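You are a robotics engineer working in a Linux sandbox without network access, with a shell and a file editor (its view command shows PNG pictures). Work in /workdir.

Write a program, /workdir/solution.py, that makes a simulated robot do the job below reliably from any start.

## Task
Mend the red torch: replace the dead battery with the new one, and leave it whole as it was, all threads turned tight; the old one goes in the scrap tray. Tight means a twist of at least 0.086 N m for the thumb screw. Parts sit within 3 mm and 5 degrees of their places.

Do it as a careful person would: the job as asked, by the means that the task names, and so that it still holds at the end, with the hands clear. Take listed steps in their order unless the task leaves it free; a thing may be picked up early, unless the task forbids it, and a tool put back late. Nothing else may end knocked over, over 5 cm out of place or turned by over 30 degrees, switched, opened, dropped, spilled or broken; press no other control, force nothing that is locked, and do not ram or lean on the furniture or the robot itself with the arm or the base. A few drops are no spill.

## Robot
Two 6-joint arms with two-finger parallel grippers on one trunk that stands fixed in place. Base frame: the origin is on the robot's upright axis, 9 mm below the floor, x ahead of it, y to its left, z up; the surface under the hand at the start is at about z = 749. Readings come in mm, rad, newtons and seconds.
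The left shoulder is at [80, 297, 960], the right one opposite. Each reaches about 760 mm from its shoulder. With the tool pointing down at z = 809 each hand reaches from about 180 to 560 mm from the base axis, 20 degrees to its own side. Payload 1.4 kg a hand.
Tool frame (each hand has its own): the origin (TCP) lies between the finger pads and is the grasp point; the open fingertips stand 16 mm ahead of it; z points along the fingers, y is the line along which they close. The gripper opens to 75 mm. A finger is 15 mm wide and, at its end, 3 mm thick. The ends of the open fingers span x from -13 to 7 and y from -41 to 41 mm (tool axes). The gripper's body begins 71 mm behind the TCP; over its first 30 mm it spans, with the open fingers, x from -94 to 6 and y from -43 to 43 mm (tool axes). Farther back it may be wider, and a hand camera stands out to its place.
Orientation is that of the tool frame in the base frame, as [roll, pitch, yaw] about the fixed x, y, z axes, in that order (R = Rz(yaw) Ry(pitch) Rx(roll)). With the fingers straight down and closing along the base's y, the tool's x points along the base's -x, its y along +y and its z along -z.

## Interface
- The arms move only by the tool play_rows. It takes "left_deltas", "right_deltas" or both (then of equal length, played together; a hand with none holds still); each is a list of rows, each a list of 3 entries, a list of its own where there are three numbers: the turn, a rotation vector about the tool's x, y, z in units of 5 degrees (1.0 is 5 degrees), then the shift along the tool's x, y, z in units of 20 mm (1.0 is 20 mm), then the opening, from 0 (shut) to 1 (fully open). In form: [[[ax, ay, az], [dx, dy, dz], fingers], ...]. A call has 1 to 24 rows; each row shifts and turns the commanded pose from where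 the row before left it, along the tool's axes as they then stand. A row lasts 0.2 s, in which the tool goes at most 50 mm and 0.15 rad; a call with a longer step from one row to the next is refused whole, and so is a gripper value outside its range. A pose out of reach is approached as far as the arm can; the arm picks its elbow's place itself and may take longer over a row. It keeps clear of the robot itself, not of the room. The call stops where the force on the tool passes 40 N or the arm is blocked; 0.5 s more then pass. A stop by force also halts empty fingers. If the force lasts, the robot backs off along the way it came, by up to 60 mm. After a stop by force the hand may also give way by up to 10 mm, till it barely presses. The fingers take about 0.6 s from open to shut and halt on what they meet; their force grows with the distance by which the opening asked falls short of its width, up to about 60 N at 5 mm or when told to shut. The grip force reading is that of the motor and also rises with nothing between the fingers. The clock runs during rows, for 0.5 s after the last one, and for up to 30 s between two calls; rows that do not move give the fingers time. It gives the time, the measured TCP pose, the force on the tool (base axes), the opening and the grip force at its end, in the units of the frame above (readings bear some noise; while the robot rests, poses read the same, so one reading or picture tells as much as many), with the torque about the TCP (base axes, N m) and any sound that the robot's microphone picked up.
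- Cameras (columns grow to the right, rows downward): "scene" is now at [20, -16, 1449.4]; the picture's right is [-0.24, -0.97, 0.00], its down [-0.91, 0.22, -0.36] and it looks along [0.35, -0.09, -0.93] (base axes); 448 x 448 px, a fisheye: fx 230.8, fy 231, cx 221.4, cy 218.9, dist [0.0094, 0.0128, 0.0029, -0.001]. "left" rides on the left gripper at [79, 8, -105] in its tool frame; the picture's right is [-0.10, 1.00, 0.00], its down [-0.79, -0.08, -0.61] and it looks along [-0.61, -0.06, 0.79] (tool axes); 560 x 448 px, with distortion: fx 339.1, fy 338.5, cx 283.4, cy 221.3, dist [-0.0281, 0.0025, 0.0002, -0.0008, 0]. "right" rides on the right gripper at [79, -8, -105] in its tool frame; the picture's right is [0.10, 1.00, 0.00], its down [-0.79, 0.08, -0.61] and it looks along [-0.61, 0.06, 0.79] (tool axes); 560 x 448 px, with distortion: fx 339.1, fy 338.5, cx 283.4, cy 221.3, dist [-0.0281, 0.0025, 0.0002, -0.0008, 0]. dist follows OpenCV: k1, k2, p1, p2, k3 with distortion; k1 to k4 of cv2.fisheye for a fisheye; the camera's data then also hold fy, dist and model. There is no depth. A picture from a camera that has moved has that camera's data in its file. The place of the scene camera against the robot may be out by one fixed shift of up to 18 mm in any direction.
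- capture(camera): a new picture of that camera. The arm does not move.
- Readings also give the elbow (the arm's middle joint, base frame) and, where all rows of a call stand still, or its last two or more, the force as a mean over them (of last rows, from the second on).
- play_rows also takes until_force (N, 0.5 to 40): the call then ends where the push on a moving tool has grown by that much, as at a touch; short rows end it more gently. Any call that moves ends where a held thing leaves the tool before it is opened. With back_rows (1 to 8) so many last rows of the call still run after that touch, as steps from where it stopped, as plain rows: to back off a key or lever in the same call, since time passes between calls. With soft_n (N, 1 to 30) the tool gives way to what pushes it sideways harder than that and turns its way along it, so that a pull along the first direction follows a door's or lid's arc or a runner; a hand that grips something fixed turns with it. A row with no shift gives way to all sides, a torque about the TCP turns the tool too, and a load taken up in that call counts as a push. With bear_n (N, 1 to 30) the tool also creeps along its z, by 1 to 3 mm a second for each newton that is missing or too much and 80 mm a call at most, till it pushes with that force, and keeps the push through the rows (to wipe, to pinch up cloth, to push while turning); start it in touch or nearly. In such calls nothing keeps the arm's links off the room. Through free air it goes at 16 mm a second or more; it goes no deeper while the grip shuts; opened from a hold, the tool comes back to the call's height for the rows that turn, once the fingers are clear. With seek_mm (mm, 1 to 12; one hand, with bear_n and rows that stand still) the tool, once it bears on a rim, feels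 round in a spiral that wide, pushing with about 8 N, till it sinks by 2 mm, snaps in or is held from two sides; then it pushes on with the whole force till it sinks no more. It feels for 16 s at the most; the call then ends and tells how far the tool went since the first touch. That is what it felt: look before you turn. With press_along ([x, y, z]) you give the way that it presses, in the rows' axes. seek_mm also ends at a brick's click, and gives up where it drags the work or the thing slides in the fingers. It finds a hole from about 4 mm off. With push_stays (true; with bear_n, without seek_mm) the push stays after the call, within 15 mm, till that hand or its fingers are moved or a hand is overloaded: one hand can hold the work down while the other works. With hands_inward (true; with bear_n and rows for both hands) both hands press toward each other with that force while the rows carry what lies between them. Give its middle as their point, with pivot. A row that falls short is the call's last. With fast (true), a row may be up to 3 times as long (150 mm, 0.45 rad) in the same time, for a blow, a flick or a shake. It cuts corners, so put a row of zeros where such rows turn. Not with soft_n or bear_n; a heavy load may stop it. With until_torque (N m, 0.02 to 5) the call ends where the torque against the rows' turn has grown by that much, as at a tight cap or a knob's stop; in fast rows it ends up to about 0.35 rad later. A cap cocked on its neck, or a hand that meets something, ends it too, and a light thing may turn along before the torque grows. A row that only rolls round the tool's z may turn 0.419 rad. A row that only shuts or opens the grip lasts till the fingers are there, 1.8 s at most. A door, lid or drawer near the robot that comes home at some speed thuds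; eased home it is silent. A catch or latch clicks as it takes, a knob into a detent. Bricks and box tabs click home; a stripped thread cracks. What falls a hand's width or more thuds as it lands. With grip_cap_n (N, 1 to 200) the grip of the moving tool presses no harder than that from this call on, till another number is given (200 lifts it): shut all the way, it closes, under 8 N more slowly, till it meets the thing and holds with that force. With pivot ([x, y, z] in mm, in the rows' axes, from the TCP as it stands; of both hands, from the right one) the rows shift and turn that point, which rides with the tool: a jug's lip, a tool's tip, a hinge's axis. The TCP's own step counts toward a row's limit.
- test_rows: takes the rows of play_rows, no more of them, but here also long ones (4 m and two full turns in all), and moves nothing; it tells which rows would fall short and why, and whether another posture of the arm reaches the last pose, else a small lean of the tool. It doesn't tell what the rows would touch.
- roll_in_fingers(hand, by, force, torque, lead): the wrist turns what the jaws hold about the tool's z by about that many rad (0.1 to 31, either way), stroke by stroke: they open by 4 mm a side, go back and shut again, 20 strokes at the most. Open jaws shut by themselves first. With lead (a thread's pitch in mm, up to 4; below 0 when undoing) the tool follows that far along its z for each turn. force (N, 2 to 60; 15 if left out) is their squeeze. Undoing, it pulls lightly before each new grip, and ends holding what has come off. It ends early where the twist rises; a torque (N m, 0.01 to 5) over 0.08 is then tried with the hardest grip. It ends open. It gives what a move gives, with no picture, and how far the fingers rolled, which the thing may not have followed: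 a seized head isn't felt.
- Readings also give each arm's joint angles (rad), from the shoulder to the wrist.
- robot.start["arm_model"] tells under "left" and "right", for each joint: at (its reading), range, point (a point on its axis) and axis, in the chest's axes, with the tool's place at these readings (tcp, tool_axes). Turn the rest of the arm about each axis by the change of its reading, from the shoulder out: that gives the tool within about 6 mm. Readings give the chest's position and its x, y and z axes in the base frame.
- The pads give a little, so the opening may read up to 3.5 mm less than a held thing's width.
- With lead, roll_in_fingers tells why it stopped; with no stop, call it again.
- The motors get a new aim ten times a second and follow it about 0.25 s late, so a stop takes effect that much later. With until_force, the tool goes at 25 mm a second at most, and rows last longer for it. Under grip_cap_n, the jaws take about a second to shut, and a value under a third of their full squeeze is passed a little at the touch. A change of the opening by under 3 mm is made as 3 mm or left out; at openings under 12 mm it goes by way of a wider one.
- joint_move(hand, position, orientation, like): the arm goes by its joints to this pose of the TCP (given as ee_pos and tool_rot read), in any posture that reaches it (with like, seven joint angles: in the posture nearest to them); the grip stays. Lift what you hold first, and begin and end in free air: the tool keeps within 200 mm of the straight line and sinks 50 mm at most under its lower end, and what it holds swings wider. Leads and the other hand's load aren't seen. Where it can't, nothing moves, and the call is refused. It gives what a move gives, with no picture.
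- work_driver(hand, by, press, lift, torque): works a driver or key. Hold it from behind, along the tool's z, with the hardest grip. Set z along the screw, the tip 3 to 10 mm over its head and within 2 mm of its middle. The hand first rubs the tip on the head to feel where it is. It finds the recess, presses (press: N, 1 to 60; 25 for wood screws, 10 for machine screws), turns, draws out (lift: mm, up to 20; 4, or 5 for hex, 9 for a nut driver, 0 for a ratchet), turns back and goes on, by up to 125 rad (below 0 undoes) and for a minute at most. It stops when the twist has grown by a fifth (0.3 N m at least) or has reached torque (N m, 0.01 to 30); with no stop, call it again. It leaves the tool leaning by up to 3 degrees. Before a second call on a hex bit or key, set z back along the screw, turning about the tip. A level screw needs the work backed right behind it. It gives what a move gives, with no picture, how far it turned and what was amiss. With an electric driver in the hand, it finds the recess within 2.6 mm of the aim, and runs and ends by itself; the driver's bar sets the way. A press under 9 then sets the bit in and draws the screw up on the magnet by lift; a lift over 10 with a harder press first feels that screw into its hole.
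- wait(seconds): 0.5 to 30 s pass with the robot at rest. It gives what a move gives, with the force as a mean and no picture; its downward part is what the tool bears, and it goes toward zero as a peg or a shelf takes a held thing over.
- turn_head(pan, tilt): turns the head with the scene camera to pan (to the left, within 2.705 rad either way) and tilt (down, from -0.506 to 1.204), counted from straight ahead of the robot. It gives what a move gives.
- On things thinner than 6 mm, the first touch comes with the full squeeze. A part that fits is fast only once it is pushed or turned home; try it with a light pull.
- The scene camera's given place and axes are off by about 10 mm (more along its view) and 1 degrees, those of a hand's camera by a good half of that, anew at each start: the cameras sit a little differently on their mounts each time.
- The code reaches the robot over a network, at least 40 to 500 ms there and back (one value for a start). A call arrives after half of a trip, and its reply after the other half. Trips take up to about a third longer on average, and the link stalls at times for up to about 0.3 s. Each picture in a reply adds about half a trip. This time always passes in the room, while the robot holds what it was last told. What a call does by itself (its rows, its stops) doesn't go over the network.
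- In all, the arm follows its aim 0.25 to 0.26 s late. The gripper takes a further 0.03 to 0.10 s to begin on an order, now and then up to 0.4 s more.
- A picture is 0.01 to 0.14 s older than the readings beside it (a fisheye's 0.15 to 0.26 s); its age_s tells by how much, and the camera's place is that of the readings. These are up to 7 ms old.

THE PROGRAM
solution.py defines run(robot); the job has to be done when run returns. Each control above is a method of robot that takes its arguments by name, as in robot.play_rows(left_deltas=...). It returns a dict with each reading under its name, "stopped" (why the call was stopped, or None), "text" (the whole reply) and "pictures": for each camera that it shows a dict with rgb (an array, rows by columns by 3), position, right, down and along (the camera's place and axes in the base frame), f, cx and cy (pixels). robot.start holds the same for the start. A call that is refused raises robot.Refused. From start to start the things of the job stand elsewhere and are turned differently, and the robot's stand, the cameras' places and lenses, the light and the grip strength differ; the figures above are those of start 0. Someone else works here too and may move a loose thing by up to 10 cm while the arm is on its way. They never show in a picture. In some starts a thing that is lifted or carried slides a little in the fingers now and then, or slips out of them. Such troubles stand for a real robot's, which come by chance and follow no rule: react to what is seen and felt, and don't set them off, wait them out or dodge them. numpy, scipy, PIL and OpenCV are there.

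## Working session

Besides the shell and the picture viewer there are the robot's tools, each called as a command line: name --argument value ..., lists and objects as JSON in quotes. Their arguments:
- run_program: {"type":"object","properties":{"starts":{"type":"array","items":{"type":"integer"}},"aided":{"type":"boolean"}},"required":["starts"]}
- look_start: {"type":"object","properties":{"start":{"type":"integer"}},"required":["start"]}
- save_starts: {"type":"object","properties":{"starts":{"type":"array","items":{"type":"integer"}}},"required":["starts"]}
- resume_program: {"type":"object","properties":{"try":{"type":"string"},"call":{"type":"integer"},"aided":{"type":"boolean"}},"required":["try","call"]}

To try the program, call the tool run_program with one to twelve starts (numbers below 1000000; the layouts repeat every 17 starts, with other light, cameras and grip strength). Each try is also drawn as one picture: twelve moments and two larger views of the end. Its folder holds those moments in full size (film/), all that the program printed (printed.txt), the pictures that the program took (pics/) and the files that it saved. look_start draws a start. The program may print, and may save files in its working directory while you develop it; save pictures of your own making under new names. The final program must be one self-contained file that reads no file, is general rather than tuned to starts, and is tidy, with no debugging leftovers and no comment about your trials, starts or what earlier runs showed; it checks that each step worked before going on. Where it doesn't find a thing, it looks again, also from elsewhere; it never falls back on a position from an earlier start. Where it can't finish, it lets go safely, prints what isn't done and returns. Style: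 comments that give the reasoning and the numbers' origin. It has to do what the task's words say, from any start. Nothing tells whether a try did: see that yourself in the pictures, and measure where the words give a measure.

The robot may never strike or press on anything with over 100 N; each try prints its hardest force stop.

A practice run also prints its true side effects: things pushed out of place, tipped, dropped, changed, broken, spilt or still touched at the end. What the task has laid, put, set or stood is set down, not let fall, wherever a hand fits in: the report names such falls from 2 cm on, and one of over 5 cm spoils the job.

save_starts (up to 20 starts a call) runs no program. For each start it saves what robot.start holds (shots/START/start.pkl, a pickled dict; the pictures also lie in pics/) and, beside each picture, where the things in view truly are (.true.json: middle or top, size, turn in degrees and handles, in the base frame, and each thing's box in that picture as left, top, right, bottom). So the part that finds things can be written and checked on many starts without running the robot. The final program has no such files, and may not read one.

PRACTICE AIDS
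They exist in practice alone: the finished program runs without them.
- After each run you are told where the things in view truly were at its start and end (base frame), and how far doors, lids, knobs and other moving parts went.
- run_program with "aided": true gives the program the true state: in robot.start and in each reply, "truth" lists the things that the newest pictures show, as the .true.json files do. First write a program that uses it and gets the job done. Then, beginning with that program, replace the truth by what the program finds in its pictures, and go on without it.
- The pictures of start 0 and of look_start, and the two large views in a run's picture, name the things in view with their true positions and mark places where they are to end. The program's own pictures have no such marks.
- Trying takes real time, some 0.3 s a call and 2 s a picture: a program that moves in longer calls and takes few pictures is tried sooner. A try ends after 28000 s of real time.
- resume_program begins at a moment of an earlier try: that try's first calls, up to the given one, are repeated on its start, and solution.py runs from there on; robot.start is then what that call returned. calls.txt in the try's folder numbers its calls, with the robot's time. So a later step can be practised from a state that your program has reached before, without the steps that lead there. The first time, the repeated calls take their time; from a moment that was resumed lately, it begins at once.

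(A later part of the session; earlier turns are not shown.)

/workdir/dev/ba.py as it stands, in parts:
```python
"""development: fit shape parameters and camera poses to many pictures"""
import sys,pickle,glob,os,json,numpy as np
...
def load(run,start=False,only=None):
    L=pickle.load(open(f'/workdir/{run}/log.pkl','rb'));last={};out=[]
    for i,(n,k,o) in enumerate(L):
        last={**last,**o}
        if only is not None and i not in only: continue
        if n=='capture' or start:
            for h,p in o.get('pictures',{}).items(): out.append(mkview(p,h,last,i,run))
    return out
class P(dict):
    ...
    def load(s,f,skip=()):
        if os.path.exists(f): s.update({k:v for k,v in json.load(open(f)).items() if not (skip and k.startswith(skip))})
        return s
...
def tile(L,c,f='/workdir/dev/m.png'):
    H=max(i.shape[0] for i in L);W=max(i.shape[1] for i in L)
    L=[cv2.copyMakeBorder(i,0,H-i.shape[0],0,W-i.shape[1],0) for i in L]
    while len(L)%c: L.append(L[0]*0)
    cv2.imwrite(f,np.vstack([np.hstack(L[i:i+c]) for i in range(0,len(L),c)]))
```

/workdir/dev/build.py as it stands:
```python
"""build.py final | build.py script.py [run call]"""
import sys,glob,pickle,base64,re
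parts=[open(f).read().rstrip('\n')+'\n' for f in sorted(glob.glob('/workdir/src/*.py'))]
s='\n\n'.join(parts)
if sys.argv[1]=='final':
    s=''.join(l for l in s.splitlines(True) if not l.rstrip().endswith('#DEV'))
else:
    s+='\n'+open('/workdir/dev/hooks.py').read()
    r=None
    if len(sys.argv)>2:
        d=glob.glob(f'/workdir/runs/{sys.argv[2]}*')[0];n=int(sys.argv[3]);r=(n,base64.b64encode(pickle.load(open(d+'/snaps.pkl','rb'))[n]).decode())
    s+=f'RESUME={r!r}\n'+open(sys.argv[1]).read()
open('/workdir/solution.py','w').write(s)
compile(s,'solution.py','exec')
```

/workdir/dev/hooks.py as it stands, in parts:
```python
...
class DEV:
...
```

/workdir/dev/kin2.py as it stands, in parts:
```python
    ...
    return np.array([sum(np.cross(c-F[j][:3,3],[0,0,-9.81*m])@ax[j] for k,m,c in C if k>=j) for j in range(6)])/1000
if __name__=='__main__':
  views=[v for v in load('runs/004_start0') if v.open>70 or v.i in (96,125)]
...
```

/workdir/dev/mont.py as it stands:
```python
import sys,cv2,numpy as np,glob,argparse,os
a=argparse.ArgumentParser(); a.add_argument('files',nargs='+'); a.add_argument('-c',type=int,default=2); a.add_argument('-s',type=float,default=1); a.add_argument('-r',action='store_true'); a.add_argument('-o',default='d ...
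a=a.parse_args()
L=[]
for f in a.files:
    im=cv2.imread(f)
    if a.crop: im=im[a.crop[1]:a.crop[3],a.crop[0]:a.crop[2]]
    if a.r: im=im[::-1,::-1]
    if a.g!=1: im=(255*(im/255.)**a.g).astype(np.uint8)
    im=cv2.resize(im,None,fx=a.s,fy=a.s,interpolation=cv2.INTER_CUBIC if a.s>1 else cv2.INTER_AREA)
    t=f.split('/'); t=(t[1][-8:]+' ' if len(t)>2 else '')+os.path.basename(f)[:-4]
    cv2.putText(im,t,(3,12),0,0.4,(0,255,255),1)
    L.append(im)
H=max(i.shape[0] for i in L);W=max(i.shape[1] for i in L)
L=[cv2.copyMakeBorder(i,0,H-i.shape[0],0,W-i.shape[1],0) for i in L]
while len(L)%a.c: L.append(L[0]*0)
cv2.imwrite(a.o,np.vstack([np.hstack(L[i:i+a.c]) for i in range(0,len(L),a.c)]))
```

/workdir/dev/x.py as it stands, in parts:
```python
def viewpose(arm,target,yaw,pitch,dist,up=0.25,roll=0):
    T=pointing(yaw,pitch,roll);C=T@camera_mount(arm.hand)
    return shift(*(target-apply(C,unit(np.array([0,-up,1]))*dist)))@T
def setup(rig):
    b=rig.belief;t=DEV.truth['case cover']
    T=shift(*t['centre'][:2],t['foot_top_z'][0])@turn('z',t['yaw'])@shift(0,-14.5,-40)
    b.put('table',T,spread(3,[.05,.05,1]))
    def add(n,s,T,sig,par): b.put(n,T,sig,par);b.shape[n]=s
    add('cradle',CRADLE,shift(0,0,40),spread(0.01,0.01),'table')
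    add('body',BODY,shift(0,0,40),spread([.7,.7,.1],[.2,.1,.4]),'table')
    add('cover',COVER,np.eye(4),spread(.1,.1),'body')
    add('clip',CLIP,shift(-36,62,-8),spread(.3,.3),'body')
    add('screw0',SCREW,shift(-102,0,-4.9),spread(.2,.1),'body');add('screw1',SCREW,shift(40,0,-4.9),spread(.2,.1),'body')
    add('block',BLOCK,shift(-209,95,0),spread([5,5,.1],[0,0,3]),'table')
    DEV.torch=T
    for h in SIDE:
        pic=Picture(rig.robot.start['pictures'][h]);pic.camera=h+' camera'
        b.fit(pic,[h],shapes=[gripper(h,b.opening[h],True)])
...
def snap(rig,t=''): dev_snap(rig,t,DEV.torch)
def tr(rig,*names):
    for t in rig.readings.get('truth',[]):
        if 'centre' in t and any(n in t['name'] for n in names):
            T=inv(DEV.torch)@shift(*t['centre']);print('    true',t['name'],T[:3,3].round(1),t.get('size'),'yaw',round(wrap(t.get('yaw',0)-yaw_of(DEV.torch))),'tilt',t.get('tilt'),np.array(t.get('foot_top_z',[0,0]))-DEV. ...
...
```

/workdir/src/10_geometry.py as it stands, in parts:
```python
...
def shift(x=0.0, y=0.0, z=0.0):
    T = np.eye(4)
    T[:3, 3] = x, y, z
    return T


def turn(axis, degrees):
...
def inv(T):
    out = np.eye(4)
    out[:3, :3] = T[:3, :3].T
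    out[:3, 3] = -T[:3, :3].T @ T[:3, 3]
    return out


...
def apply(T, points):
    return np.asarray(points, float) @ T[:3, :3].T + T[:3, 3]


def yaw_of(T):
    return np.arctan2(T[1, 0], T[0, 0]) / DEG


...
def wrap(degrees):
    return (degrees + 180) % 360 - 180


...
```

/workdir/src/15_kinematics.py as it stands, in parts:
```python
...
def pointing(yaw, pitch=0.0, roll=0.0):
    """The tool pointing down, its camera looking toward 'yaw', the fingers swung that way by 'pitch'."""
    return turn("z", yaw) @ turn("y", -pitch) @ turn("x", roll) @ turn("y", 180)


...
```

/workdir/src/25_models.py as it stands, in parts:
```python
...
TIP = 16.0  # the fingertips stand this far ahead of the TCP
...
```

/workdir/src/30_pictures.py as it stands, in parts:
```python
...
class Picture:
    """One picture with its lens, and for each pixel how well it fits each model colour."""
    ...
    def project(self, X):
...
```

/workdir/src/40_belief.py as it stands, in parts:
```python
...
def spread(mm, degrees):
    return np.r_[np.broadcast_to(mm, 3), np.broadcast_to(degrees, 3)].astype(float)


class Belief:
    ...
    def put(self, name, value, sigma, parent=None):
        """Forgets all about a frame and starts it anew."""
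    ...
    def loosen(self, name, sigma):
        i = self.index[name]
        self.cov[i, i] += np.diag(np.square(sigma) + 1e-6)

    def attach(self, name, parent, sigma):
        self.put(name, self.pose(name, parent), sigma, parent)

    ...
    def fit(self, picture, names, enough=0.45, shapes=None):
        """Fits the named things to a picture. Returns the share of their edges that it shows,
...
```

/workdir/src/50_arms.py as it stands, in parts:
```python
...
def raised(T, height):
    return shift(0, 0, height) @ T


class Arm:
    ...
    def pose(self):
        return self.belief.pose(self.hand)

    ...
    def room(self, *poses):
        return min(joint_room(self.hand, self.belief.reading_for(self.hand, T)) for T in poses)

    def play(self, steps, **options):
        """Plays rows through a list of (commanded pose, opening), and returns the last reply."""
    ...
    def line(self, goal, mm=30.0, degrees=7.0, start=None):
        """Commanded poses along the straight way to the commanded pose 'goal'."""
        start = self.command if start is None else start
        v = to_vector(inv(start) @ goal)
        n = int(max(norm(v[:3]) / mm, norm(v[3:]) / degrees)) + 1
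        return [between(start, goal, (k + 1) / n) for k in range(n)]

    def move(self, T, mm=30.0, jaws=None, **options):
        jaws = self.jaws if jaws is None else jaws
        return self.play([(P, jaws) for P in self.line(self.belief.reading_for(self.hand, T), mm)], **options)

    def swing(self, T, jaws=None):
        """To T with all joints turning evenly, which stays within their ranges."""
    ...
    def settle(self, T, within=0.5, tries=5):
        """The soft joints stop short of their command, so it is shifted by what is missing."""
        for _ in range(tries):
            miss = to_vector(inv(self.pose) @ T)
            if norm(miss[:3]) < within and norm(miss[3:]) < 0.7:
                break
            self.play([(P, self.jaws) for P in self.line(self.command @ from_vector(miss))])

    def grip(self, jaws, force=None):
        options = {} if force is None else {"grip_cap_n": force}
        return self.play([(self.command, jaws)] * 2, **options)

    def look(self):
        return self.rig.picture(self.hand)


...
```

resume_program --try "runs/008_start0" --call 49 --aided true

```text
start 0: the program ran to its end; ended at 206 s after 22 calls; force stops 0; side effects: none; picture: runs/009_start0/film.png
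truly, at the start (base frame, mm): new battery middle [600.0, -52.0, 764.0], turned -117.0 degrees; case cover middle [442.0, 164.0, 809.0], turned -51.0 degrees; grip clip middle [456.0, 222.0, 793.0], turned -51.0 degrees; thumb screw middle [366.0, 234.0, 808.0], turned -51.0 degrees; scrap tray top [459.0, -76.0, 753.0], turned -51.0 degrees; torch body middle [442.0, 164.0, 786.0], turned -51.0 degrees; scrap tray middle [459.0, -76.0, 762.0], turned -51.0 degrees; leaflet middle [694.0, 335.0, 882.0], turned -57.0 degrees; brown mailer right lid wing middle [196.0, 575.0, 751.0], turned to 0.0 degrees (shut 90.0, open 0.0)
truly, at the end (base frame, mm): new battery middle [600.0, -52.0, 764.0], turned -117.0 degrees; case cover middle [444.0, 162.0, 809.0], turned -51.0 degrees; grip clip middle [457.0, 220.0, 793.0], turned -50.0 degrees; thumb screw middle [368.0, 232.0, 811.0], turned 115.0 degrees; thumb screw middle [458.0, 123.0, 811.0], turned 6.0 degrees; scrap tray top [459.0, -76.0, 753.0], turned -51.0 degrees; torch body middle [444.0, 162.0, 786.0], turned -50.0 degrees; scrap tray middle [459.0, -76.0, 762.0], turned -51.0 degrees; leaflet middle [694.0, 335.0, 882.0], turned -57.0 degrees
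truly, parts that move: brown mailer right lid wing turns from 90 (shut) to 0 (open) degrees: 0 at the start, 0 to 0 on the way, 0 at the end; brown mailer right inner wall turns from 90 (shut) to 0 (open) degrees: -0 at the start, -0 to -0 on the way, -0 at the end; brown mailer right back ear turns from 90 (shut) to 0 (open) degrees: 0 at the start, 0 to 0 on the way, 0 at the end
23 fast=True p[43.5 1.0 89.1] r[-90.8 2.0 -0.2] lag[1.9 -2.3 -0.7] F[8 3 -1] M[0.07 0.04 0.06] o29.8 g0.0 
   seen 0.72 [ 1.76  0.34 40.22 -2.17  0.02  1.08] [40.05 -0.12 -3.4   0.09  0.    0.  ]
    true thumb screw [-100.   -1.   62.] [18.0, 18.0, 45.0] yaw 166 tilt 0 [40. 85.]
    true thumb screw [41.9  1.1 60. ] [18.0, 18.0, 45.0] yaw -50 tilt 0 [38. 83.]
59 t160/100 L23 fast=True p[42.6 2.0 88.6] r[-90.6 2.1 -0.1] lag[0.7 -1.9 -2.3] F[5 2 -1] M[-0.05 0.04 0.06] o29.8 g0.1 
60 t166/108 L23 fast=True p[43.1 3.4 88.8] r[-90.5 2.4 -0.1] lag[1.2 -0.6 -2.0] F[8 2 -1] M[0.02 0.05 0.07] o29.8 g0.1 
61 t172/116 L23 fast=True p[42.8 2.7 87.1] r[-90.8 2.3 -0.3] lag[0.9 -1.3 -3.8] F[-4 -3 -0] M[0.01 0.00 0.09] o29.8 g0.0 
   seen 0.7 [ 2.02  0.28 40.23 -1.93  0.01  0.98] [40.06 -0.16 -2.28  0.18  0.02  0.  ]
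    true thumb screw [-100.   -1.   62.] [18.0, 18.0, 45.0] yaw 166 tilt 0 [40. 85.]
    true thumb screw [41.9  1.1 61. ] [18.0, 18.0, 45.0] yaw -105 tilt 0 [39. 84.]
63 t179/125 L23 fast=True p[43.5 0.3 89.1] r[-90.9 2.2 -0.3] lag[1.4 -3.3 -2.8] F[0 0 1] M[-0.07 0.04 0.07] o29.8 g0.0 
64 t185/132 L23 fast=True p[43.4 1.7 89.0] r[-90.8 2.0 -0.2] lag[1.3 -1.9 -3.0] F[6 2 -0] M[-0.09 0.02 0.02] o29.6 g0.1 
65 t192/141 L23 fast=True p[42.6 0.2 89.2] r[-91.0 2.1 -0.2] lag[0.5 -3.4 -2.7] F[7 3 -1] M[-0.03 0.06 0.05] o29.8 g0.0 
   seen 0.68 [ 2.88 -0.09 40.33 -1.85  0.08  0.56] [40.09 -0.21 -1.37  0.28  0.08  0.  ]
    true thumb screw [-100.   -1.   62.] [18.0, 18.0, 45.0] yaw 166 tilt 0 [40. 85.]
    true thumb screw [41.9  1.1 62. ] [18.0, 18.0, 45.0] yaw -168 tilt 0 [40. 85.]
67 t198/151 L23 fast=True p[43.8 -0.0 90.2] r[-91.4 2.0 -0.1] lag[0.6 -2.8 -2.8] F[6 4 -1] M[-0.06 0.02 0.09] o29.6 g0.1 
   seen 0.69 [ 3.17 -0.01 40.32 -1.93  0.08  0.29] [40.06 -0.2  -1.27  0.23 -0.01  0.  ]
    true thumb screw [-99.4  -0.2  62. ] [18.0, 18.0, 45.0] yaw 166 tilt 0 [40. 85.]
    true thumb screw [41.9  1.1 62. ] [18.0, 18.0, 45.0] yaw 57 tilt 0 [40. 85.]
== SNAP 68 screw1
69 t200/153 L2  p[43.0 -0.7 128.4] r[-91.3 2.2 -0.3] lag[-1.0 -0.6 -2.3] F[-6 -3 -1] M[0.02 -0.03 -0.08] o29.6 g0.0 
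70 t206/156 L23  p[-33.4 13.8 126.4] r[79.8 9.7 0.1] lag[0.5 -2.5 -2.1] F[-4 -4 -1] M[0.04 -0.00 -0.05] o74.8 g0.1 
   seen 0.81 [ 2.92  0.31 40.13 -0.9   0.05  0.23] [40.05 -0.19 -1.71  0.18 -0.08  0.  ]
    true thumb screw [-99.4  -0.2  62. ] [18.0, 18.0, 45.0] yaw 166 tilt 0 [40. 85.]
    true thumb screw [41.9  1.1 62. ] [18.0, 18.0, 45.0] yaw 57 tilt 0 [40. 85.]
== SNAP 71 seen
```

```bash
cd /workdir && cat dev/x0.py > dev/x.py; cat >> dev/x.py <<'E'
def main(rig,b,L,R):
  C=lambda z: b.pose('clip')@shift(0,0,8+z)@pointing(0)@shift(0,0,-TIP)
  V=b.pose('table')@viewpose(R,np.array([-10,20,50]),110,55,260);print(R.room(V),apply(inv(b.pose('table')),V[:3,3]))
  R.swing(V)
  L.swing(C(50),36);pic=L.look();b.fit(pic,['cover','body','cradle','clip'])
  L.move(C(0));pic=L.look();b.fit(pic,['cover','body','cradle','clip']);L.settle(C(0),1,2)
  L.grip(0,200);snap(rig,'clip gripped');R.look()
  for i in range(6):
    L.play([(raised(L.command,2),0)]*3);L.look();tr(rig,'clip','cover','body')
  R.look()
E
python3 dev/build.py dev/x.py 009 71
```

```text
(no output)
```

resume_program --try "runs/009_start0" --call 71 --aided true

```text
start 0: the program ran to its end; ended at 229 s after 22 calls; force stops 0; side effects: wt grip is still touched; picture: runs/010_start0/film.png
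truly, at the start (base frame, mm): new battery middle [600.0, -52.0, 764.0], turned -117.0 degrees; case cover middle [442.0, 164.0, 809.0], turned -51.0 degrees; grip clip middle [456.0, 222.0, 793.0], turned -51.0 degrees; thumb screw middle [366.0, 234.0, 808.0], turned -51.0 degrees; scrap tray top [459.0, -76.0, 753.0], turned -51.0 degrees; torch body middle [442.0, 164.0, 786.0], turned -51.0 degrees; scrap tray middle [459.0, -76.0, 762.0], turned -51.0 degrees; leaflet middle [694.0, 335.0, 882.0], turned -57.0 degrees; brown mailer right lid wing middle [196.0, 575.0, 751.0], turned to 0.0 degrees (shut 90.0, open 0.0)
truly, at the end (base frame, mm): new battery middle [600.0, -52.0, 764.0], turned -117.0 degrees; case cover middle [444.0, 163.0, 809.0], turned -51.0 degrees; grip clip middle [458.0, 221.0, 793.0], turned -50.0 degrees; thumb screw middle [368.0, 232.0, 811.0], turned 115.0 degrees; thumb screw middle [458.0, 123.0, 811.0], turned 6.0 degrees; scrap tray top [459.0, -76.0, 753.0], turned -51.0 degrees; torch body middle [444.0, 163.0, 786.0], turned -50.0 degrees; scrap tray middle [459.0, -76.0, 762.0], turned -51.0 degrees; leaflet middle [694.0, 335.0, 882.0], turned -57.0 degrees; brown mailer right back ear middle [137.0, 517.0, 751.0], turned to 0.0 degrees (shut 90.0, open 0.0); brown mailer right lid wing middle [196.0, 575.0, 751.0], turned to 0.0 degrees (shut 90.0, open 0.0)
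truly, parts that move: brown mailer right lid wing turns from 90 (shut) to 0 (open) degrees: 0 at the start, 0 to 0 on the way, 0 at the end; brown mailer right back ear turns from 90 (shut) to 0 (open) degrees: 0 at the start, 0 to 0 on the way, 0 at the end
] r[0.1 -0.1 -1.4] lag[1.1 -2.6 -1.7] F[1 1 0] M[-0.03 0.04 -0.01] o36.2 g0.0 
78 t216/93 L1  p[-33.4 62.6 56.1] r[0.1 0.0 -1.2] lag[1.1 -2.1 -1.0] F[-2 -0 0] M[0.02 -0.01 0.01] o36.2 g0.0 
79 t217/95 L2 grip_cap_n=200 p[-33.2 62.8 57.0] r[0.1 -0.1 -0.9] lag[1.3 -1.9 -0.2] F[-3 -3 -0] M[-0.06 0.15 0.04] o17.2 g60.4 
== SNAP 79 clip gripped
81 t219/99 L3  p[-33.3 62.9 57.3] r[0.0 -0.1 -0.9] lag[1.2 -1.7 -1.9] F[2 1 -1] M[-0.03 0.10 0.03] o17.2 g60.3 
    true case cover [ 2.  15.4 60. ] [228.0, 107.0, 39.0] yaw 0 tilt 0 [40. 79.]
    true grip clip [-34.2  62.8  44. ] [52.0, 18.0, 22.0] yaw 1 tilt 0 [33. 55.]
    true torch body [ 2.  15.4 37. ] [228.0, 107.0, 72.0] yaw 1 tilt 0 [ 1. 73.]
83 t221/102 L3  p[-33.3 62.5 57.4] r[-0.1 -0.0 -0.9] lag[1.2 -2.1 -3.8] F[-0 0 -1] M[-0.05 0.04 0.03] o17.2 g60.0 
    true case cover [ 2.  15.4 60. ] [228.0, 107.0, 39.0] yaw 0 tilt 0 [40. 79.]
    true grip clip [-34.2  62.8  44. ] [52.0, 18.0, 22.0] yaw 1 tilt 0 [33. 55.]
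    true torch body [ 2.  15.4 37. ] [228.0, 107.0, 72.0] yaw 1 tilt 0 [ 1. 73.]
85 t222/107 L3  p[-33.5 62.6 57.6] r[0.0 -0.0 -0.9] lag[1.0 -1.9 -5.7] F[2 -0 -1] M[-0.01 0.06 0.02] o17.2 g59.6 
    true case cover [ 2.  15.4 60. ] [228.0, 107.0, 39.0] yaw 0 tilt 0 [40. 79.]
    true grip clip [-34.2  62.8  44. ] [52.0, 18.0, 22.0] yaw 1 tilt 0 [33. 55.]
    true torch body [ 2.  15.4 37. ] [228.0, 107.0, 72.0] yaw 1 tilt 0 [ 1. 73.]
87 t224/110 L3  p[-34.0 62.6 57.9] r[0.0 -0.2 -0.9] lag[0.5 -1.9 -7.4] F[1 -0 -2] M[0.09 0.06 0.07] o17.2 g60.3 
    true case cover [ 2.  15.4 60. ] [228.0, 107.0, 39.0] yaw 0 tilt 0 [40. 79.]
    true grip clip [-34.2  62.8  44. ] [52.0, 18.0, 22.0] yaw 1 tilt 0 [33. 55.]
    true torch body [ 2.  15.4 37. ] [228.0, 107.0, 72.0] yaw 1 tilt 0 [ 1. 73.]
89 t226/114 L3  p[-34.4 62.4 58.1] r[0.0 -0.1 -1.0] lag[0.1 -2.0 -9.2] F[-1 -1 -4] M[0.10 0.09 0.03] o17.2 g60.5 
    true case cover [ 2.  15.4 60. ] [228.0, 107.0, 39.0] yaw 0 tilt 0 [40. 80.]
    true grip clip [-34.2  62.8  44. ] [52.0, 18.0, 22.0] yaw 1 tilt 0 [33. 55.]
    true torch body [ 2.  15.4 37. ] [228.0, 107.0, 72.0] yaw 1 tilt 0 [ 1. 73.]
91 t228/119 L3  p[-34.5 62.4 58.3] r[0.0 -0.1 -1.0] lag[-0.0 -2.0 -11.0] F[-1 -1 -5] M[0.14 -0.00 0.03] o17.2 g59.4 
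    true case cover [ 2.  15.4 60. ] [228.0, 107.0, 39.0] yaw 0 tilt 0 [40. 80.]
    true grip clip [-34.2  62.8  44. ] [52.0, 18.0, 22.0] yaw 1 tilt 0 [33. 55.]
    true torch body [ 2.  15.4 37. ] [228.0, 107.0, 72.0] yaw 1 tilt 0 [ 1. 73.]
== SNAP 93 end
```

```bash
cd /workdir && head -12 runs/010_start0/printed.txt; ls runs/010_start0/pics/*.png; python3 dev/mont.py -r -s 1.2 -c 2 -g 0.8 $(ls runs/010_start0/pics/*.png | tail -2)
cat dev/x0.py > dev/x.py; cat >> dev/x.py <<'E'
def main(rig,b,L,R):
  for i in range(8):
    L.play([(raised(L.command,5),0)]*2);L.look();tr(rig,'clip','cover','body')
    if b.pose('left','table')[2,3]>66: break
  R.look()
E
python3 dev/build.py dev/x.py 010 93
```

```text
46.420620465983795 [ 34.52 -94.73 106.37]
72 t209/88 R11  p[37.5 -94.0 107.2] r[109.7 55.2 0.1] lag[3.0 0.7 0.9] F[1 -5 2] M[-0.14 0.04 -0.03] o75.0 g0.0 
73 t212/90 L11  p[-31.6 61.8 106.0] r[0.7 -0.0 -0.7] lag[1.5 -1.8 0.8] F[-4 -3 -0] M[0.03 -0.01 0.07] o36.2 g0.0 
   fit l 0.83 z2.1 cover 0.97/179 [-1.  -0.9  0.2  0.   0.2 -0.1]; body 0.75/95 [-1.  -0.9  0.2  0.   0.1 -0.1]; cradle 0.79/109 [-0.9 -0.6  0.1  0.   0.1 -0.1]; clip 0.55/65 [-0.9 -0.8  0.3  0.   0.1 -0.1]
75 t214/91 L2  p[-30.8 61.4 57.5] r[0.4 0.0 -0.7] lag[2.8 -0.7 2.0] F[2 2 -0] M[-0.05 0.04 0.03] o36.2 g0.2 
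   fit l 0.79 z2.1 cover 0.94/151 [ 0.3 -0.8  0.3 -0.  -0.1 -0.1]; body 0.63/113 [ 0.3 -0.8  0.3 -0.  -0.1 -0.1]; cradle 0.80/131 [ 0.3 -0.7  0.2  0.1 -0.  -0.1]; clip 0.74/81 [ 0.4 -0.7  0.2 -0.  -0.1 -0.1]
77 t215/92 L1  p[-34.9 60.1 51.7] r[0.1 -0.1 -1.4] lag[1.1 -2.6 -1.7] F[1 1 0] M[-0.03 0.04 -0.01] o36.2 g0.0 
78 t216/93 L1  p[-33.4 62.6 56.1] r[0.1 0.0 -1.2] lag[1.1 -2.1 -1.0] F[-2 -0 0] M[0.02 -0.01 0.01] o36.2 g0.0 
79 t217/95 L2 grip_cap_n=200 p[-33.2 62.8 57.0] r[0.1 -0.1 -0.9] lag[1.3 -1.9 -0.2] F[-3 -3 -0] M[-0.06 0.15 0.04] o17.2 g60.4 
== SNAP 79 clip gripped
81 t219/99 L3  p[-33.3 62.9 57.3] r[0.0 -0.1 -0.9] lag[1.2 -1.7 -1.9] F[2 1 -1] M[-0.03 0.10 0.03] o17.2 g60.3 
    true case cover [ 2.  15.4 60. ] [228.0, 107.0, 39.0] yaw 0 tilt 0 [40. 79.]
runs/010_start0/pics/101_left.png
runs/010_start0/pics/104_left.png
runs/010_start0/pics/106_left.png
runs/010_start0/pics/111_right.png
runs/010_start0/pics/113_left.png
runs/010_start0/pics/115_left.png
runs/010_start0/pics/117_left.png
runs/010_start0/pics/119_left.png
runs/010_start0/pics/121_left.png
runs/010_start0/pics/123_left.png
runs/010_start0/pics/124_right.png
```

View /workdir/dev/m.png

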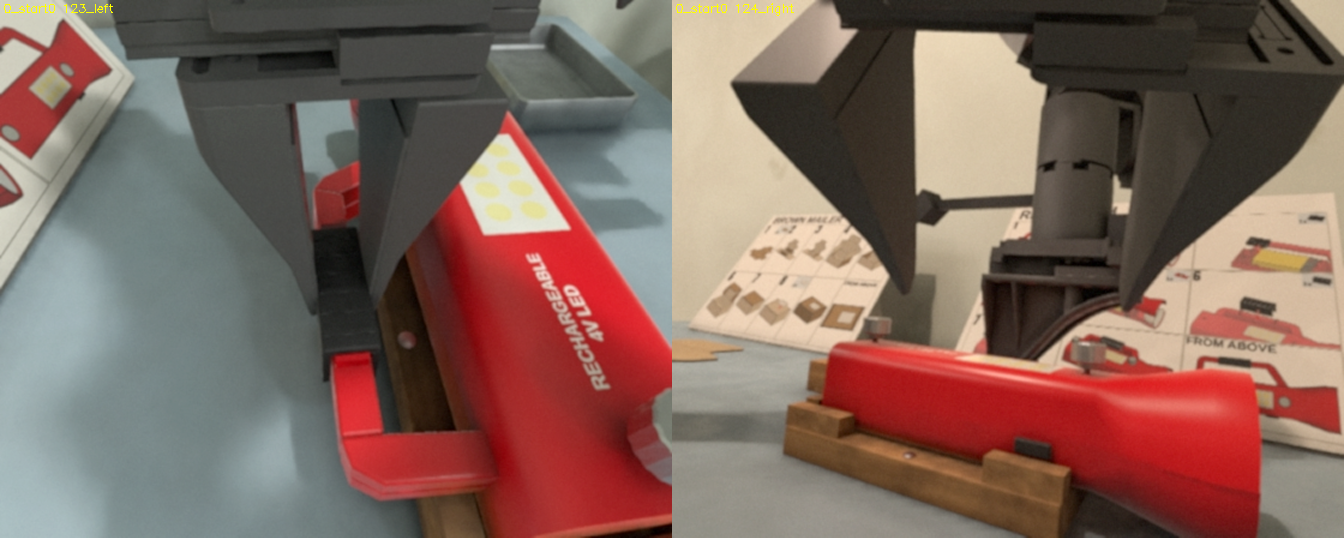

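resume_program --try "runs/010_start0" --call 93 --aided true

```text
start 0: the program ran to its end; ended at 234 s after 7 calls; force stops 0; side effects: wt grip is still touched; picture: runs/011_start0/film.png
truly, at the start (base frame, mm): new battery middle [600.0, -52.0, 764.0], turned -117.0 degrees; case cover middle [442.0, 164.0, 809.0], turned -51.0 degrees; grip clip middle [456.0, 222.0, 793.0], turned -51.0 degrees; thumb screw middle [366.0, 234.0, 808.0], turned -51.0 degrees; scrap tray top [459.0, -76.0, 753.0], turned -51.0 degrees; torch body middle [442.0, 164.0, 786.0], turned -51.0 degrees; scrap tray middle [459.0, -76.0, 762.0], turned -51.0 degrees; leaflet middle [694.0, 335.0, 882.0], turned -57.0 degrees; brown mailer right lid wing middle [196.0, 575.0, 751.0], turned to 0.0 degrees (shut 90.0, open 0.0)
truly, at the end (base frame, mm): new battery middle [600.0, -52.0, 764.0], turned -117.0 degrees; case cover middle [443.0, 164.0, 816.0], turned -51.0 degrees; grip clip middle [456.0, 223.0, 801.0], turned -50.0 degrees; thumb screw middle [367.0, 234.0, 820.0], turned 115.0 degrees; thumb screw middle [457.0, 125.0, 818.0], turned 6.0 degrees; scrap tray top [459.0, -76.0, 753.0], turned -51.0 degrees; torch body middle [443.0, 165.0, 793.0], turned -50.0 degrees; scrap tray middle [459.0, -76.0, 762.0], turned -51.0 degrees; leaflet middle [694.0, 335.0, 882.0], turned -57.0 degrees; brown mailer right back ear middle [137.0, 517.0, 751.0], turned to 0.0 degrees (shut 90.0, open 0.0); brown mailer right lid wing middle [196.0, 575.0, 751.0], turned to 0.0 degrees (shut 90.0, open 0.0)
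truly, parts that move: brown mailer right lid wing turns from 90 (shut) to 0 (open) degrees: 0 at the start, 0 to 0 on the way, 0 at the end; brown mailer right back ear turns from 90 (shut) to 0 (open) degrees: 0 at the start, 0 to 0 on the way, 0 at the end
94 t230/32 L2  p[-35.7 62.6 59.8] r[0.0 -0.5 -1.0] lag[-1.2 -1.7 -14.6] F[-1 -1 -6] M[0.23 0.09 0.04] o17.2 g60.0 
    true case cover [ 0.6 15.3 61. ] [228.0, 107.0, 39.0] yaw 0 tilt 1 [40. 82.]
    true grip clip [-35.6  62.7  45. ] [52.0, 18.0, 22.0] yaw 1 tilt 0 [34. 56.]
    true torch body [ 0.6 15.3 38. ] [228.0, 107.0, 72.0] yaw 1 tilt 1 [ 1. 75.]
96 t231/36 L2  p[-36.0 62.8 62.5] r[-0.1 -0.9 -0.9] lag[-1.5 -1.6 -16.9] F[0 -1 -6] M[0.30 0.06 -0.01] o17.2 g60.2 
    true case cover [ 0.6 15.3 63. ] [228.0, 107.0, 39.0] yaw 0 tilt 1 [42. 85.]
    true grip clip [-36.4  63.3  48. ] [52.0, 18.0, 22.0] yaw 1 tilt 1 [36. 59.]
    true torch body [-0.1 15.9 40. ] [228.0, 107.0, 72.0] yaw 1 tilt 1 [ 3. 78.]
98 t233/39 L2  p[-35.8 62.5 66.2] r[-0.1 -0.9 -1.0] lag[-1.4 -1.9 -18.2] F[1 1 -8] M[0.27 0.06 0.01] o17.2 g59.8 
    true case cover [ 0.6 15.3 67. ] [228.0, 107.0, 39.0] yaw 0 tilt 1 [45. 89.]
    true grip clip [-37.   62.5  52. ] [52.0, 18.0, 22.0] yaw 1 tilt 1 [40. 63.]
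    true torch body [-0.1 15.9 44. ] [228.0, 107.0, 72.0] yaw 1 tilt 1 [ 6. 82.]
== SNAP 100 end
```

```bash
cd /workdir && cat dev/x0.py > dev/x.py; cat >> dev/x.py <<'E'
def main(rig,b,L,R):
  C=lambda z: b.pose('cover')@shift(0,0,5+z)@pointing(0)@shift(0,0,-TIP)
  V=b.pose('table')@viewpose(R,np.array([-10,20,50]),110,55,260)
  R.swing(V)
  L.swing(C(60),75);pic=L.look();b.fit(pic,['cover','body','cradle','clip'])
  L.move(C(0),10);pic=L.look();b.fit(pic,['cover','body','cradle','clip'])
  L.grip(0,20);snap(rig,'cover gripped')
  for i in range(5):
    L.play([(raised(L.command,5),0)]*2);R.look();tr(rig,'clip','cover','body')
    if b.pose('left','table')[2,3]>70: break
  L.look()
E
python3 dev/build.py dev/x.py 009 71
```

```text
(no output)
```

resume_program --try "runs/009_start0" --call 71 --aided true

```text
start 0: the program ran to its end; ended at 224 s after 15 calls; force stops 0; side effects: wt cover is still touched; picture: runs/012_start0/film.png
truly, at the start (base frame, mm): new battery middle [600.0, -52.0, 764.0], turned -117.0 degrees; case cover middle [442.0, 164.0, 809.0], turned -51.0 degrees; grip clip middle [456.0, 222.0, 793.0], turned -51.0 degrees; thumb screw middle [366.0, 234.0, 808.0], turned -51.0 degrees; scrap tray top [459.0, -76.0, 753.0], turned -51.0 degrees; torch body middle [442.0, 164.0, 786.0], turned -51.0 degrees; scrap tray middle [459.0, -76.0, 762.0], turned -51.0 degrees; leaflet middle [694.0, 335.0, 882.0], turned -57.0 degrees; brown mailer right lid wing middle [196.0, 575.0, 751.0], turned to 0.0 degrees (shut 90.0, open 0.0)
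truly, at the end (base frame, mm): new battery middle [600.0, -52.0, 764.0], turned -117.0 degrees; case cover middle [441.0, 162.0, 820.0], turned -50.0 degrees; grip clip middle [456.0, 220.0, 804.0], turned -51.0 degrees; thumb screw middle [366.0, 232.0, 820.0], turned 113.0 degrees; thumb screw middle [456.0, 122.0, 819.0], turned 5.0 degrees; dead battery middle [411.0, 178.0, 787.0], turned -51.0 degrees; torch body middle [443.0, 162.0, 786.0], turned -51.0 degrees; scrap tray middle [459.0, -76.0, 762.0], turned -51.0 degrees; leaflet middle [694.0, 335.0, 882.0], turned -57.0 degrees
truly, parts that move: brown mailer right lid wing turns from 90 (shut) to 0 (open) degrees: 0 at the start, 0 to 0 on the way, 0 at the end
72 t209/2 R11  p[39.1 -93.9 106.2] r[109.5 54.7 0.3] lag[4.6 0.8 -0.2] F[-0 0 3] M[-0.10 0.05 -0.06] o75.0 g0.1 
73 t212/3 L11  p[4.0 1.4 121.2] r[0.4 0.4 -0.6] lag[0.9 -0.3 0.3] F[5 2 0] M[0.05 0.01 0.06] o74.8 g0.0 
   fit l 0.90 z3.5 cover 0.90/248 [ 0.1 -2.2  0.4  0.3  0.  -0.2]; body 0.79/42 [ 0.1 -2.2  0.4  0.3  0.  -0.2]; cradle 0.88/105 [ 0.3 -2.   0.5 -0.   0.  -0.1]; clip 1.00/94 [ 0.4 -2.   0.7  0.3 -0.  -0.2]
75 t214/5 L6  p[4.7 0.1 63.4] r[0.2 0.4 -0.5] lag[1.8 0.5 2.4] F[1 0 0] M[-0.02 0.03 0.01] o74.8 g0.2 
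   fit l 0.88 z1.9 cover 0.89/355 [-0.9 -0.1  0.2 -0.1  0.  -0.1]; body 0.94/33 [-0.9 -0.1  0.2 -0.1  0.  -0.1]; cradle 0.71/80 [-0.8 -0.1  0.2 -0.   0.  -0.1]; clip 0.95/139 [-0.8 -0.1  0.1 -0.1 -0.  -0. ]
77 t217/9 L2 grip_cap_n=20 p[4.5 -0.2 61.0] r[0.1 0.1 -0.4] lag[0.9 0.3 -0.0] F[1 1 0] M[-0.05 0.03 -0.05] o55.8 g17.7 
== SNAP 77 cover gripped
78 t219/12 L2  p[3.8 -0.3 61.4] r[0.2 0.0 -0.6] lag[0.3 0.3 -4.6] F[1 0 0] M[-0.02 -0.02 -0.00] o55.8 g18.0 
    true case cover [ 2.2 14.  60. ] [228.0, 107.0, 39.0] yaw 0 tilt 0 [40. 80.]
    true grip clip [-34.1  61.4  44. ] [52.0, 18.0, 22.0] yaw 1 tilt 0 [33. 55.]
    true torch body [ 2.8 14.8 37. ] [228.0, 107.0, 72.0] yaw 1 tilt 0 [ 1. 73.]
80 t220/15 L2  p[3.6 -1.5 62.8] r[0.1 -0.2 -0.7] lag[0.1 -0.9 -8.3] F[-3 -1 -2] M[-0.03 -0.10 -0.00] o55.8 g18.2 
    true case cover [ 2.2 14.  61. ] [228.0, 107.0, 39.0] yaw 1 tilt 0 [41. 81.]
    true grip clip [-34.1  61.4  44. ] [52.0, 18.0, 22.0] yaw 1 tilt 1 [33. 56.]
    true torch body [ 2.8 14.8 37. ] [228.0, 107.0, 72.0] yaw 1 tilt 1 [ 1. 74.]
82 t222/19 L2  p[3.4 -1.8 65.2] r[0.1 -0.3 -0.9] lag[-0.1 -1.1 -10.9] F[0 1 -4] M[-0.02 -0.04 -0.02] o55.8 g17.6 
    true case cover [ 2.2 14.  63. ] [228.0, 107.0, 39.0] yaw 1 tilt 0 [43. 83.]
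    true grip clip [-34.1  61.4  46. ] [52.0, 18.0, 22.0] yaw 0 tilt 2 [35. 58.]
    true torch body [ 2.2 14.  38. ] [228.0, 107.0, 72.0] yaw 0 tilt 2 [ 1. 76.]
84 t223/22 L2  p[2.9 -2.1 73.2] r[0.0 -0.3 -0.8] lag[-0.5 -1.3 -7.9] F[0 0 -2] M[0.06 -0.06 -0.02] o55.8 g18.7 {'heard': 'pop'}
    true case cover [ 0.9 12.5 71. ] [228.0, 107.0, 39.0] yaw 1 tilt 0 [51. 91.]
    true grip clip [-34.7  60.6  55. ] [52.0, 18.0, 22.0] yaw 0 tilt 0 [43. 66.]
    true torch body [ 2.2 14.  37. ] [228.0, 107.0, 72.0] yaw 0 tilt 0 [ 1. 73.]
== SNAP 86 end
```

```bash
cd /workdir && cat > dev/ortho.py <<'E'
from ba import *
def truth(s):
    T={}
    for c in ('scene','left','right'):
        for t in json.load(open(f'/workdir/shots/{s}/pics/000_{c}.true.json'))['things']:
            if 'centre' in t: T[t['name']]=t
    return T
def torchframe(s):
    t=truth(s)['case cover'];return shift(*t['centre'][:2],t['foot_top_z'][0])@turn('z',t['yaw'])@shift(0,-14.5,-40)
if __name__=='__main__':
  L=[]
  for s in range(17):
    d=pickle.load(open(f'/workdir/shots/{s}/start.pkl','rb'));T=torchframe(s);k=2.4
    X,Y=np.meshgrid(np.arange(-400,450,k),np.arange(350,-330,-k));W=apply(T,np.stack([X,Y,0*X],-1))
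    p=Picture(d['pictures'][sys.argv[1]]);u=p.project(apply(inv(p.stated),W))
    im=cv2.remap(d['pictures'][sys.argv[1]]['rgb'][...,::-1].copy(),u.astype('f4'),None,cv2.INTER_CUBIC);im=(255*(im/255.)**.7).astype('u1')
    px=lambda x,y:(int((x+400)/k),int((350-y)/k))
    for x in range(-300,401,100):
        for y in range(-300,301,100): cv2.circle(im,px(x,y),1,(255,255,255),-1)
    for sg,c in ((1,(0,255,0)),(-1,(255,0,255))):
        o=apply(inv(T),[60,300*sg,0]);cv2.circle(im,px(*o[:2]),int(487/k),c,1)
    cv2.putText(im,str(s),(3,15),0,.6,(0,255,255),2);L.append(im)
    print(s,{n[:7]:(apply(inv(T),t['centre'])[:2].round().tolist(),round(wrap(t['yaw']-yaw_of(T)))) for n,t in truth(s).items() if n in('leaflet','scrap tray','new battery')},'sh',apply(inv(T),[[60,300,0],[60,-300,0]])[:,:2].round().tolist())
  tile(L,4)
E
cd dev && python3 ortho.py scene
```

```text
0 {'new bat': ([267.0, 1.0], -66), 'scrap t': ([197.0, -123.0], 0), 'leaflet': ([26.0, 318.0], -6)} sh [[-346.0, -197.0], [120.0, -574.0]]
1 {'new bat': ([221.0, 39.0], -113), 'scrap t': ([197.0, -124.0], 0), 'leaflet': ([-80.0, 308.0], 3)} sh [[-372.0, -195.0], [67.0, -604.0]]
2 {'new bat': ([196.0, 71.0], 39), 'leaflet': ([-583.0, 357.0], 0), 'scrap t': ([195.0, -126.0], 0)} sh [[-481.0, -103.0], [-87.0, -556.0]]
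3 {'new bat': ([97.0, 123.0], -6), 'scrap t': ([196.0, -124.0], 0)} sh [[-392.0, -154.0], [10.0, -600.0]]
4 {'new bat': ([213.0, 32.0], 98), 'scrap t': ([196.0, -126.0], 0)} sh [[-468.0, -131.0], [-37.0, -548.0]]
5 {'new bat': ([248.0, 114.0], 179), 'leaflet': ([-74.0, 281.0], -11), 'scrap t': ([212.0, -23.0], 64)} sh [[-330.0, -114.0], [56.0, -573.0]]
6 {'new bat': ([163.0, 147.0], -16), 'scrap t': ([195.0, -127.0], 0)} sh [[-476.0, -106.0], [-37.0, -515.0]]
7 {'new bat': ([222.0, -7.0], -36), 'scrap t': ([195.0, -127.0], 0), 'leaflet': ([-5.0, 287.0], -12)} sh [[-421.0, -84.0], [4.0, -508.0]]
8 {'new bat': ([-1.0, 133.0], 39), 'leaflet': ([7.0, 319.0], -3), 'scrap t': ([235.0, 52.0], 41)} sh [[-351.0, -91.0], [66.0, -523.0]]
9 {'new bat': ([248.0, 20.0], 131), 'scrap t': ([197.0, -124.0], 0), 'leaflet': ([-23.0, 301.0], 14)} sh [[-367.0, -124.0], [100.0, -501.0]]
10 {'new bat': ([232.0, 173.0], -61), 'scrap t': ([197.0, -125.0], 0)} sh [[-426.0, -334.0], [171.0, -397.0]]
11 {'new bat': ([173.0, 90.0], 110), 'scrap t': ([195.0, -127.0], 0), 'leaflet': ([-69.0, 321.0], 5)} sh [[-388.0, -207.0], [72.0, -593.0]]
12 {'new bat': ([218.0, 79.0], 148), 'scrap t': ([197.0, -124.0], 0)} sh [[-468.0, -132.0], [-37.0, -549.0]]
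13 {'new bat': ([220.0, 128.0], 46), 'scrap t': ([197.0, -124.0], 0)} sh [[-465.0, -94.0], [-64.0, -539.0]]
14 {'new bat': ([254.0, 42.0], -172), 'scrap t': ([196.0, -125.0], 0), 'leaflet': ([78.0, 270.0], 15)} sh [[-424.0, -130.0], [-22.0, -576.0]]
15 {'new bat': ([223.0, -13.0], -17), 'scrap t': ([197.0, -125.0], 0)} sh [[-494.0, -83.0], [-116.0, -549.0]]
16 {'new bat': ([144.0, 142.0], 159), 'scrap t': ([196.0, -126.0], 0), 'leaflet': ([-27.0, 313.0], -4)} sh [[-401.0, -106.0], [-32.0, -579.0]]
```

View /workdir/dev/m.png

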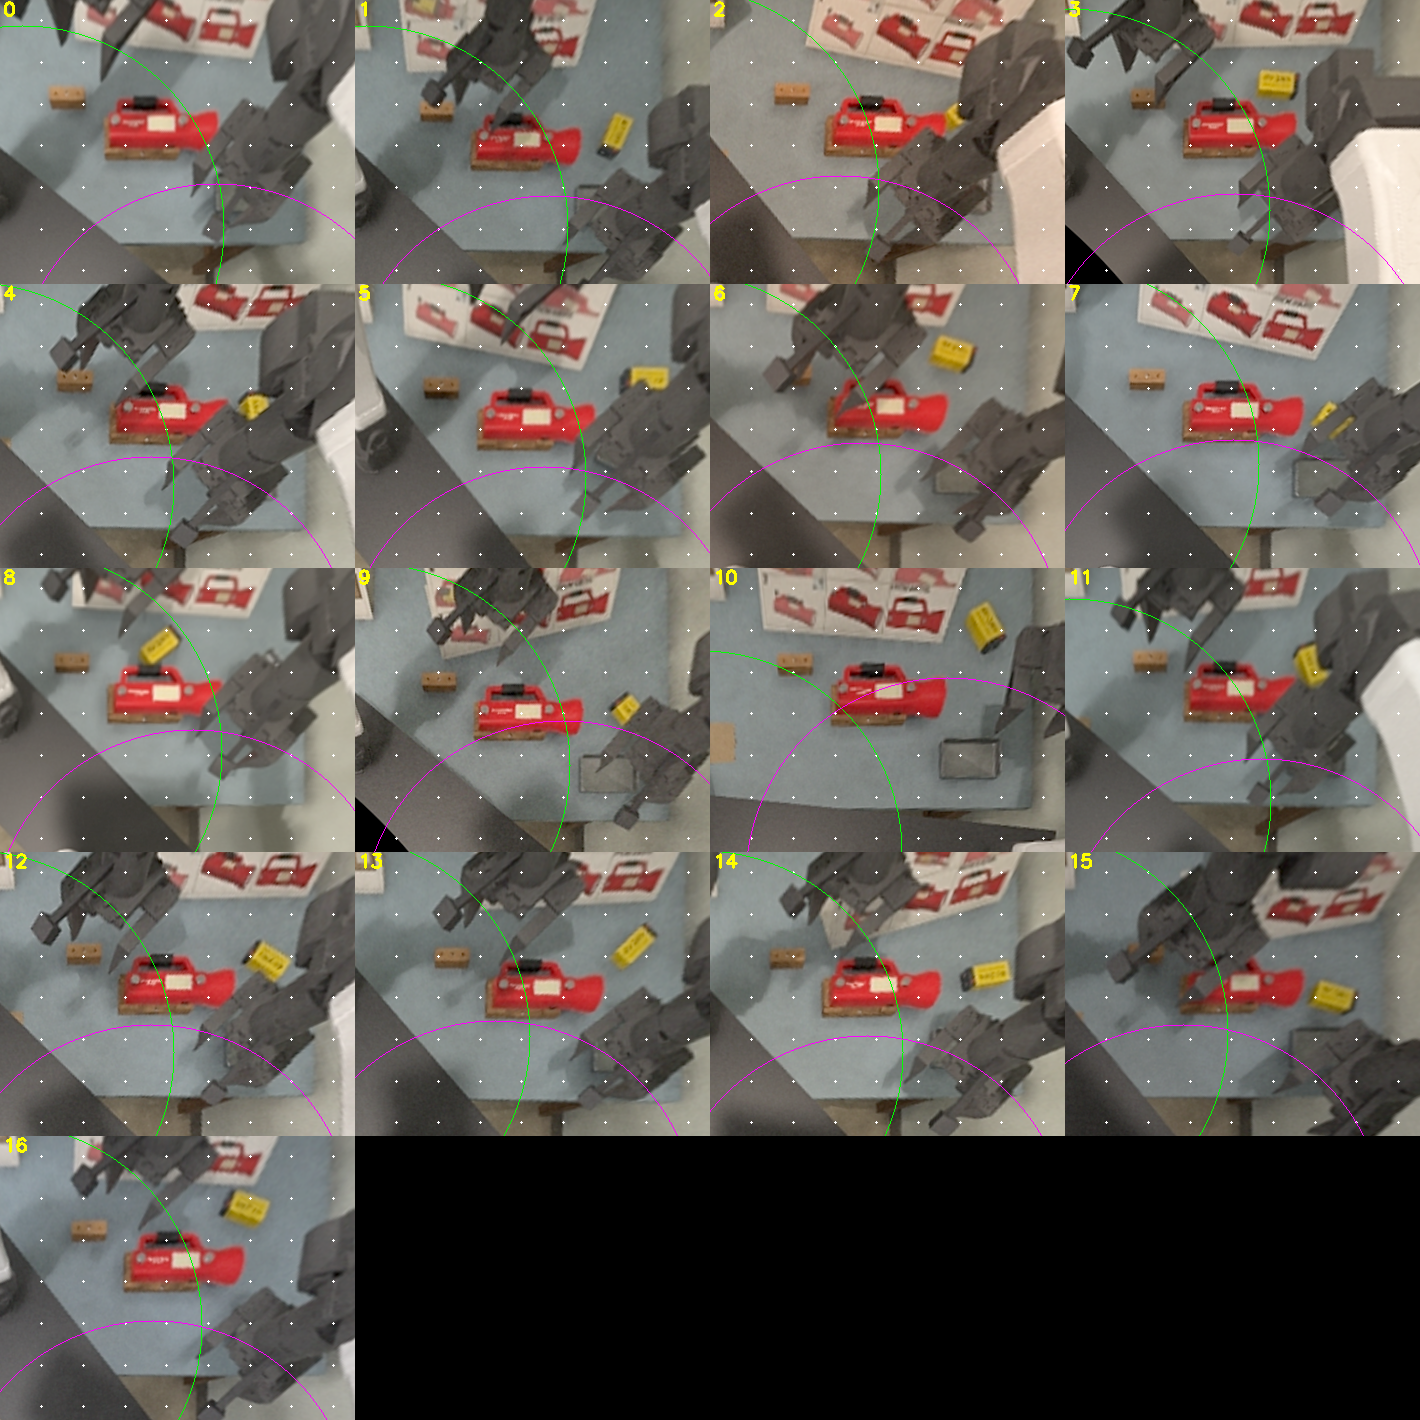

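```bash
cd /workdir && cat >> dev/x0.py <<'E'
def survey(rig,b,L,target,views,names,dist=190):
    for yaw,pitch,roll in views:
        V=b.pose('table')@viewpose(L,np.array(target,float),yaw,pitch,dist,roll=roll)
        z=(inv(b.pose('table'))@V)[2,3]
        if z<115: V=raised(V,115-z)
        if L.room(V)<3: print('skip',yaw,pitch,roll);continue
        v=DEV.verbose;DEV.verbose=False
        L.swing(V);pic=L.look();print('view',DEV.n,[round(b.fit(pic,n),2) for n in names]);DEV.verbose=v
VIEWS=[(0,-20,0),(40,0,0),(90,-15,0),(90,20,0),(135,5,0),(0,20,0),(-45,0,0),(-80,15,0),(-80,-15,0)]
E
cat dev/x0.py > dev/x.py; cat >> dev/x.py <<'E'
def main(rig,b,L,R):
  for n in ('clip','screw0','screw1'): b.attach(n,'cover',spread([.3,.3,2],.5))
  b.put('cover',inv(shift(0,0,5)@pointing(0)@shift(0,0,-TIP)),spread([2,.3,2],[.3,1,.3]),'left')
  L.play([(P,0) for P in L.line(raised(L.command,45),8)]);pic=L.look();b.fit(pic,['cover','clip','screw1']);tr(rig,'');R.look();tr(rig,'')
  P=b.pose('table')@shift(-60,-150,0)@inv(b.value['cover'])
  R.move(b.pose('table')@shift(200,-200,200)@pointing(90,20))
  L.move(raised(P,100));L.move(raised(P,20));L.move(raised(P,-2),4);L.look();tr(rig,'cover','clip','screw')
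  b.attach('cover','table',spread([1,1,2],1));L.grip(75);L.move(raised(P,60));pic=L.look();tr(rig,'cover','clip','screw')
  for n in ('clip','screw0','screw1'): b.loosen(n,spread([.3,.3,3],.5))
  b.fit(pic,['cover','clip','screw1']);L.move(raised(P,120));snap(rig,'cover parked')
  b.loosen('body',spread([1,1,.1],[.5,.1,.5]))
  survey(rig,b,L,[-30,0,50],VIEWS,[['cradle','body']]);tr(rig,'')
E
python3 dev/build.py dev/x.py 012 86
```

```text
(no output)
```

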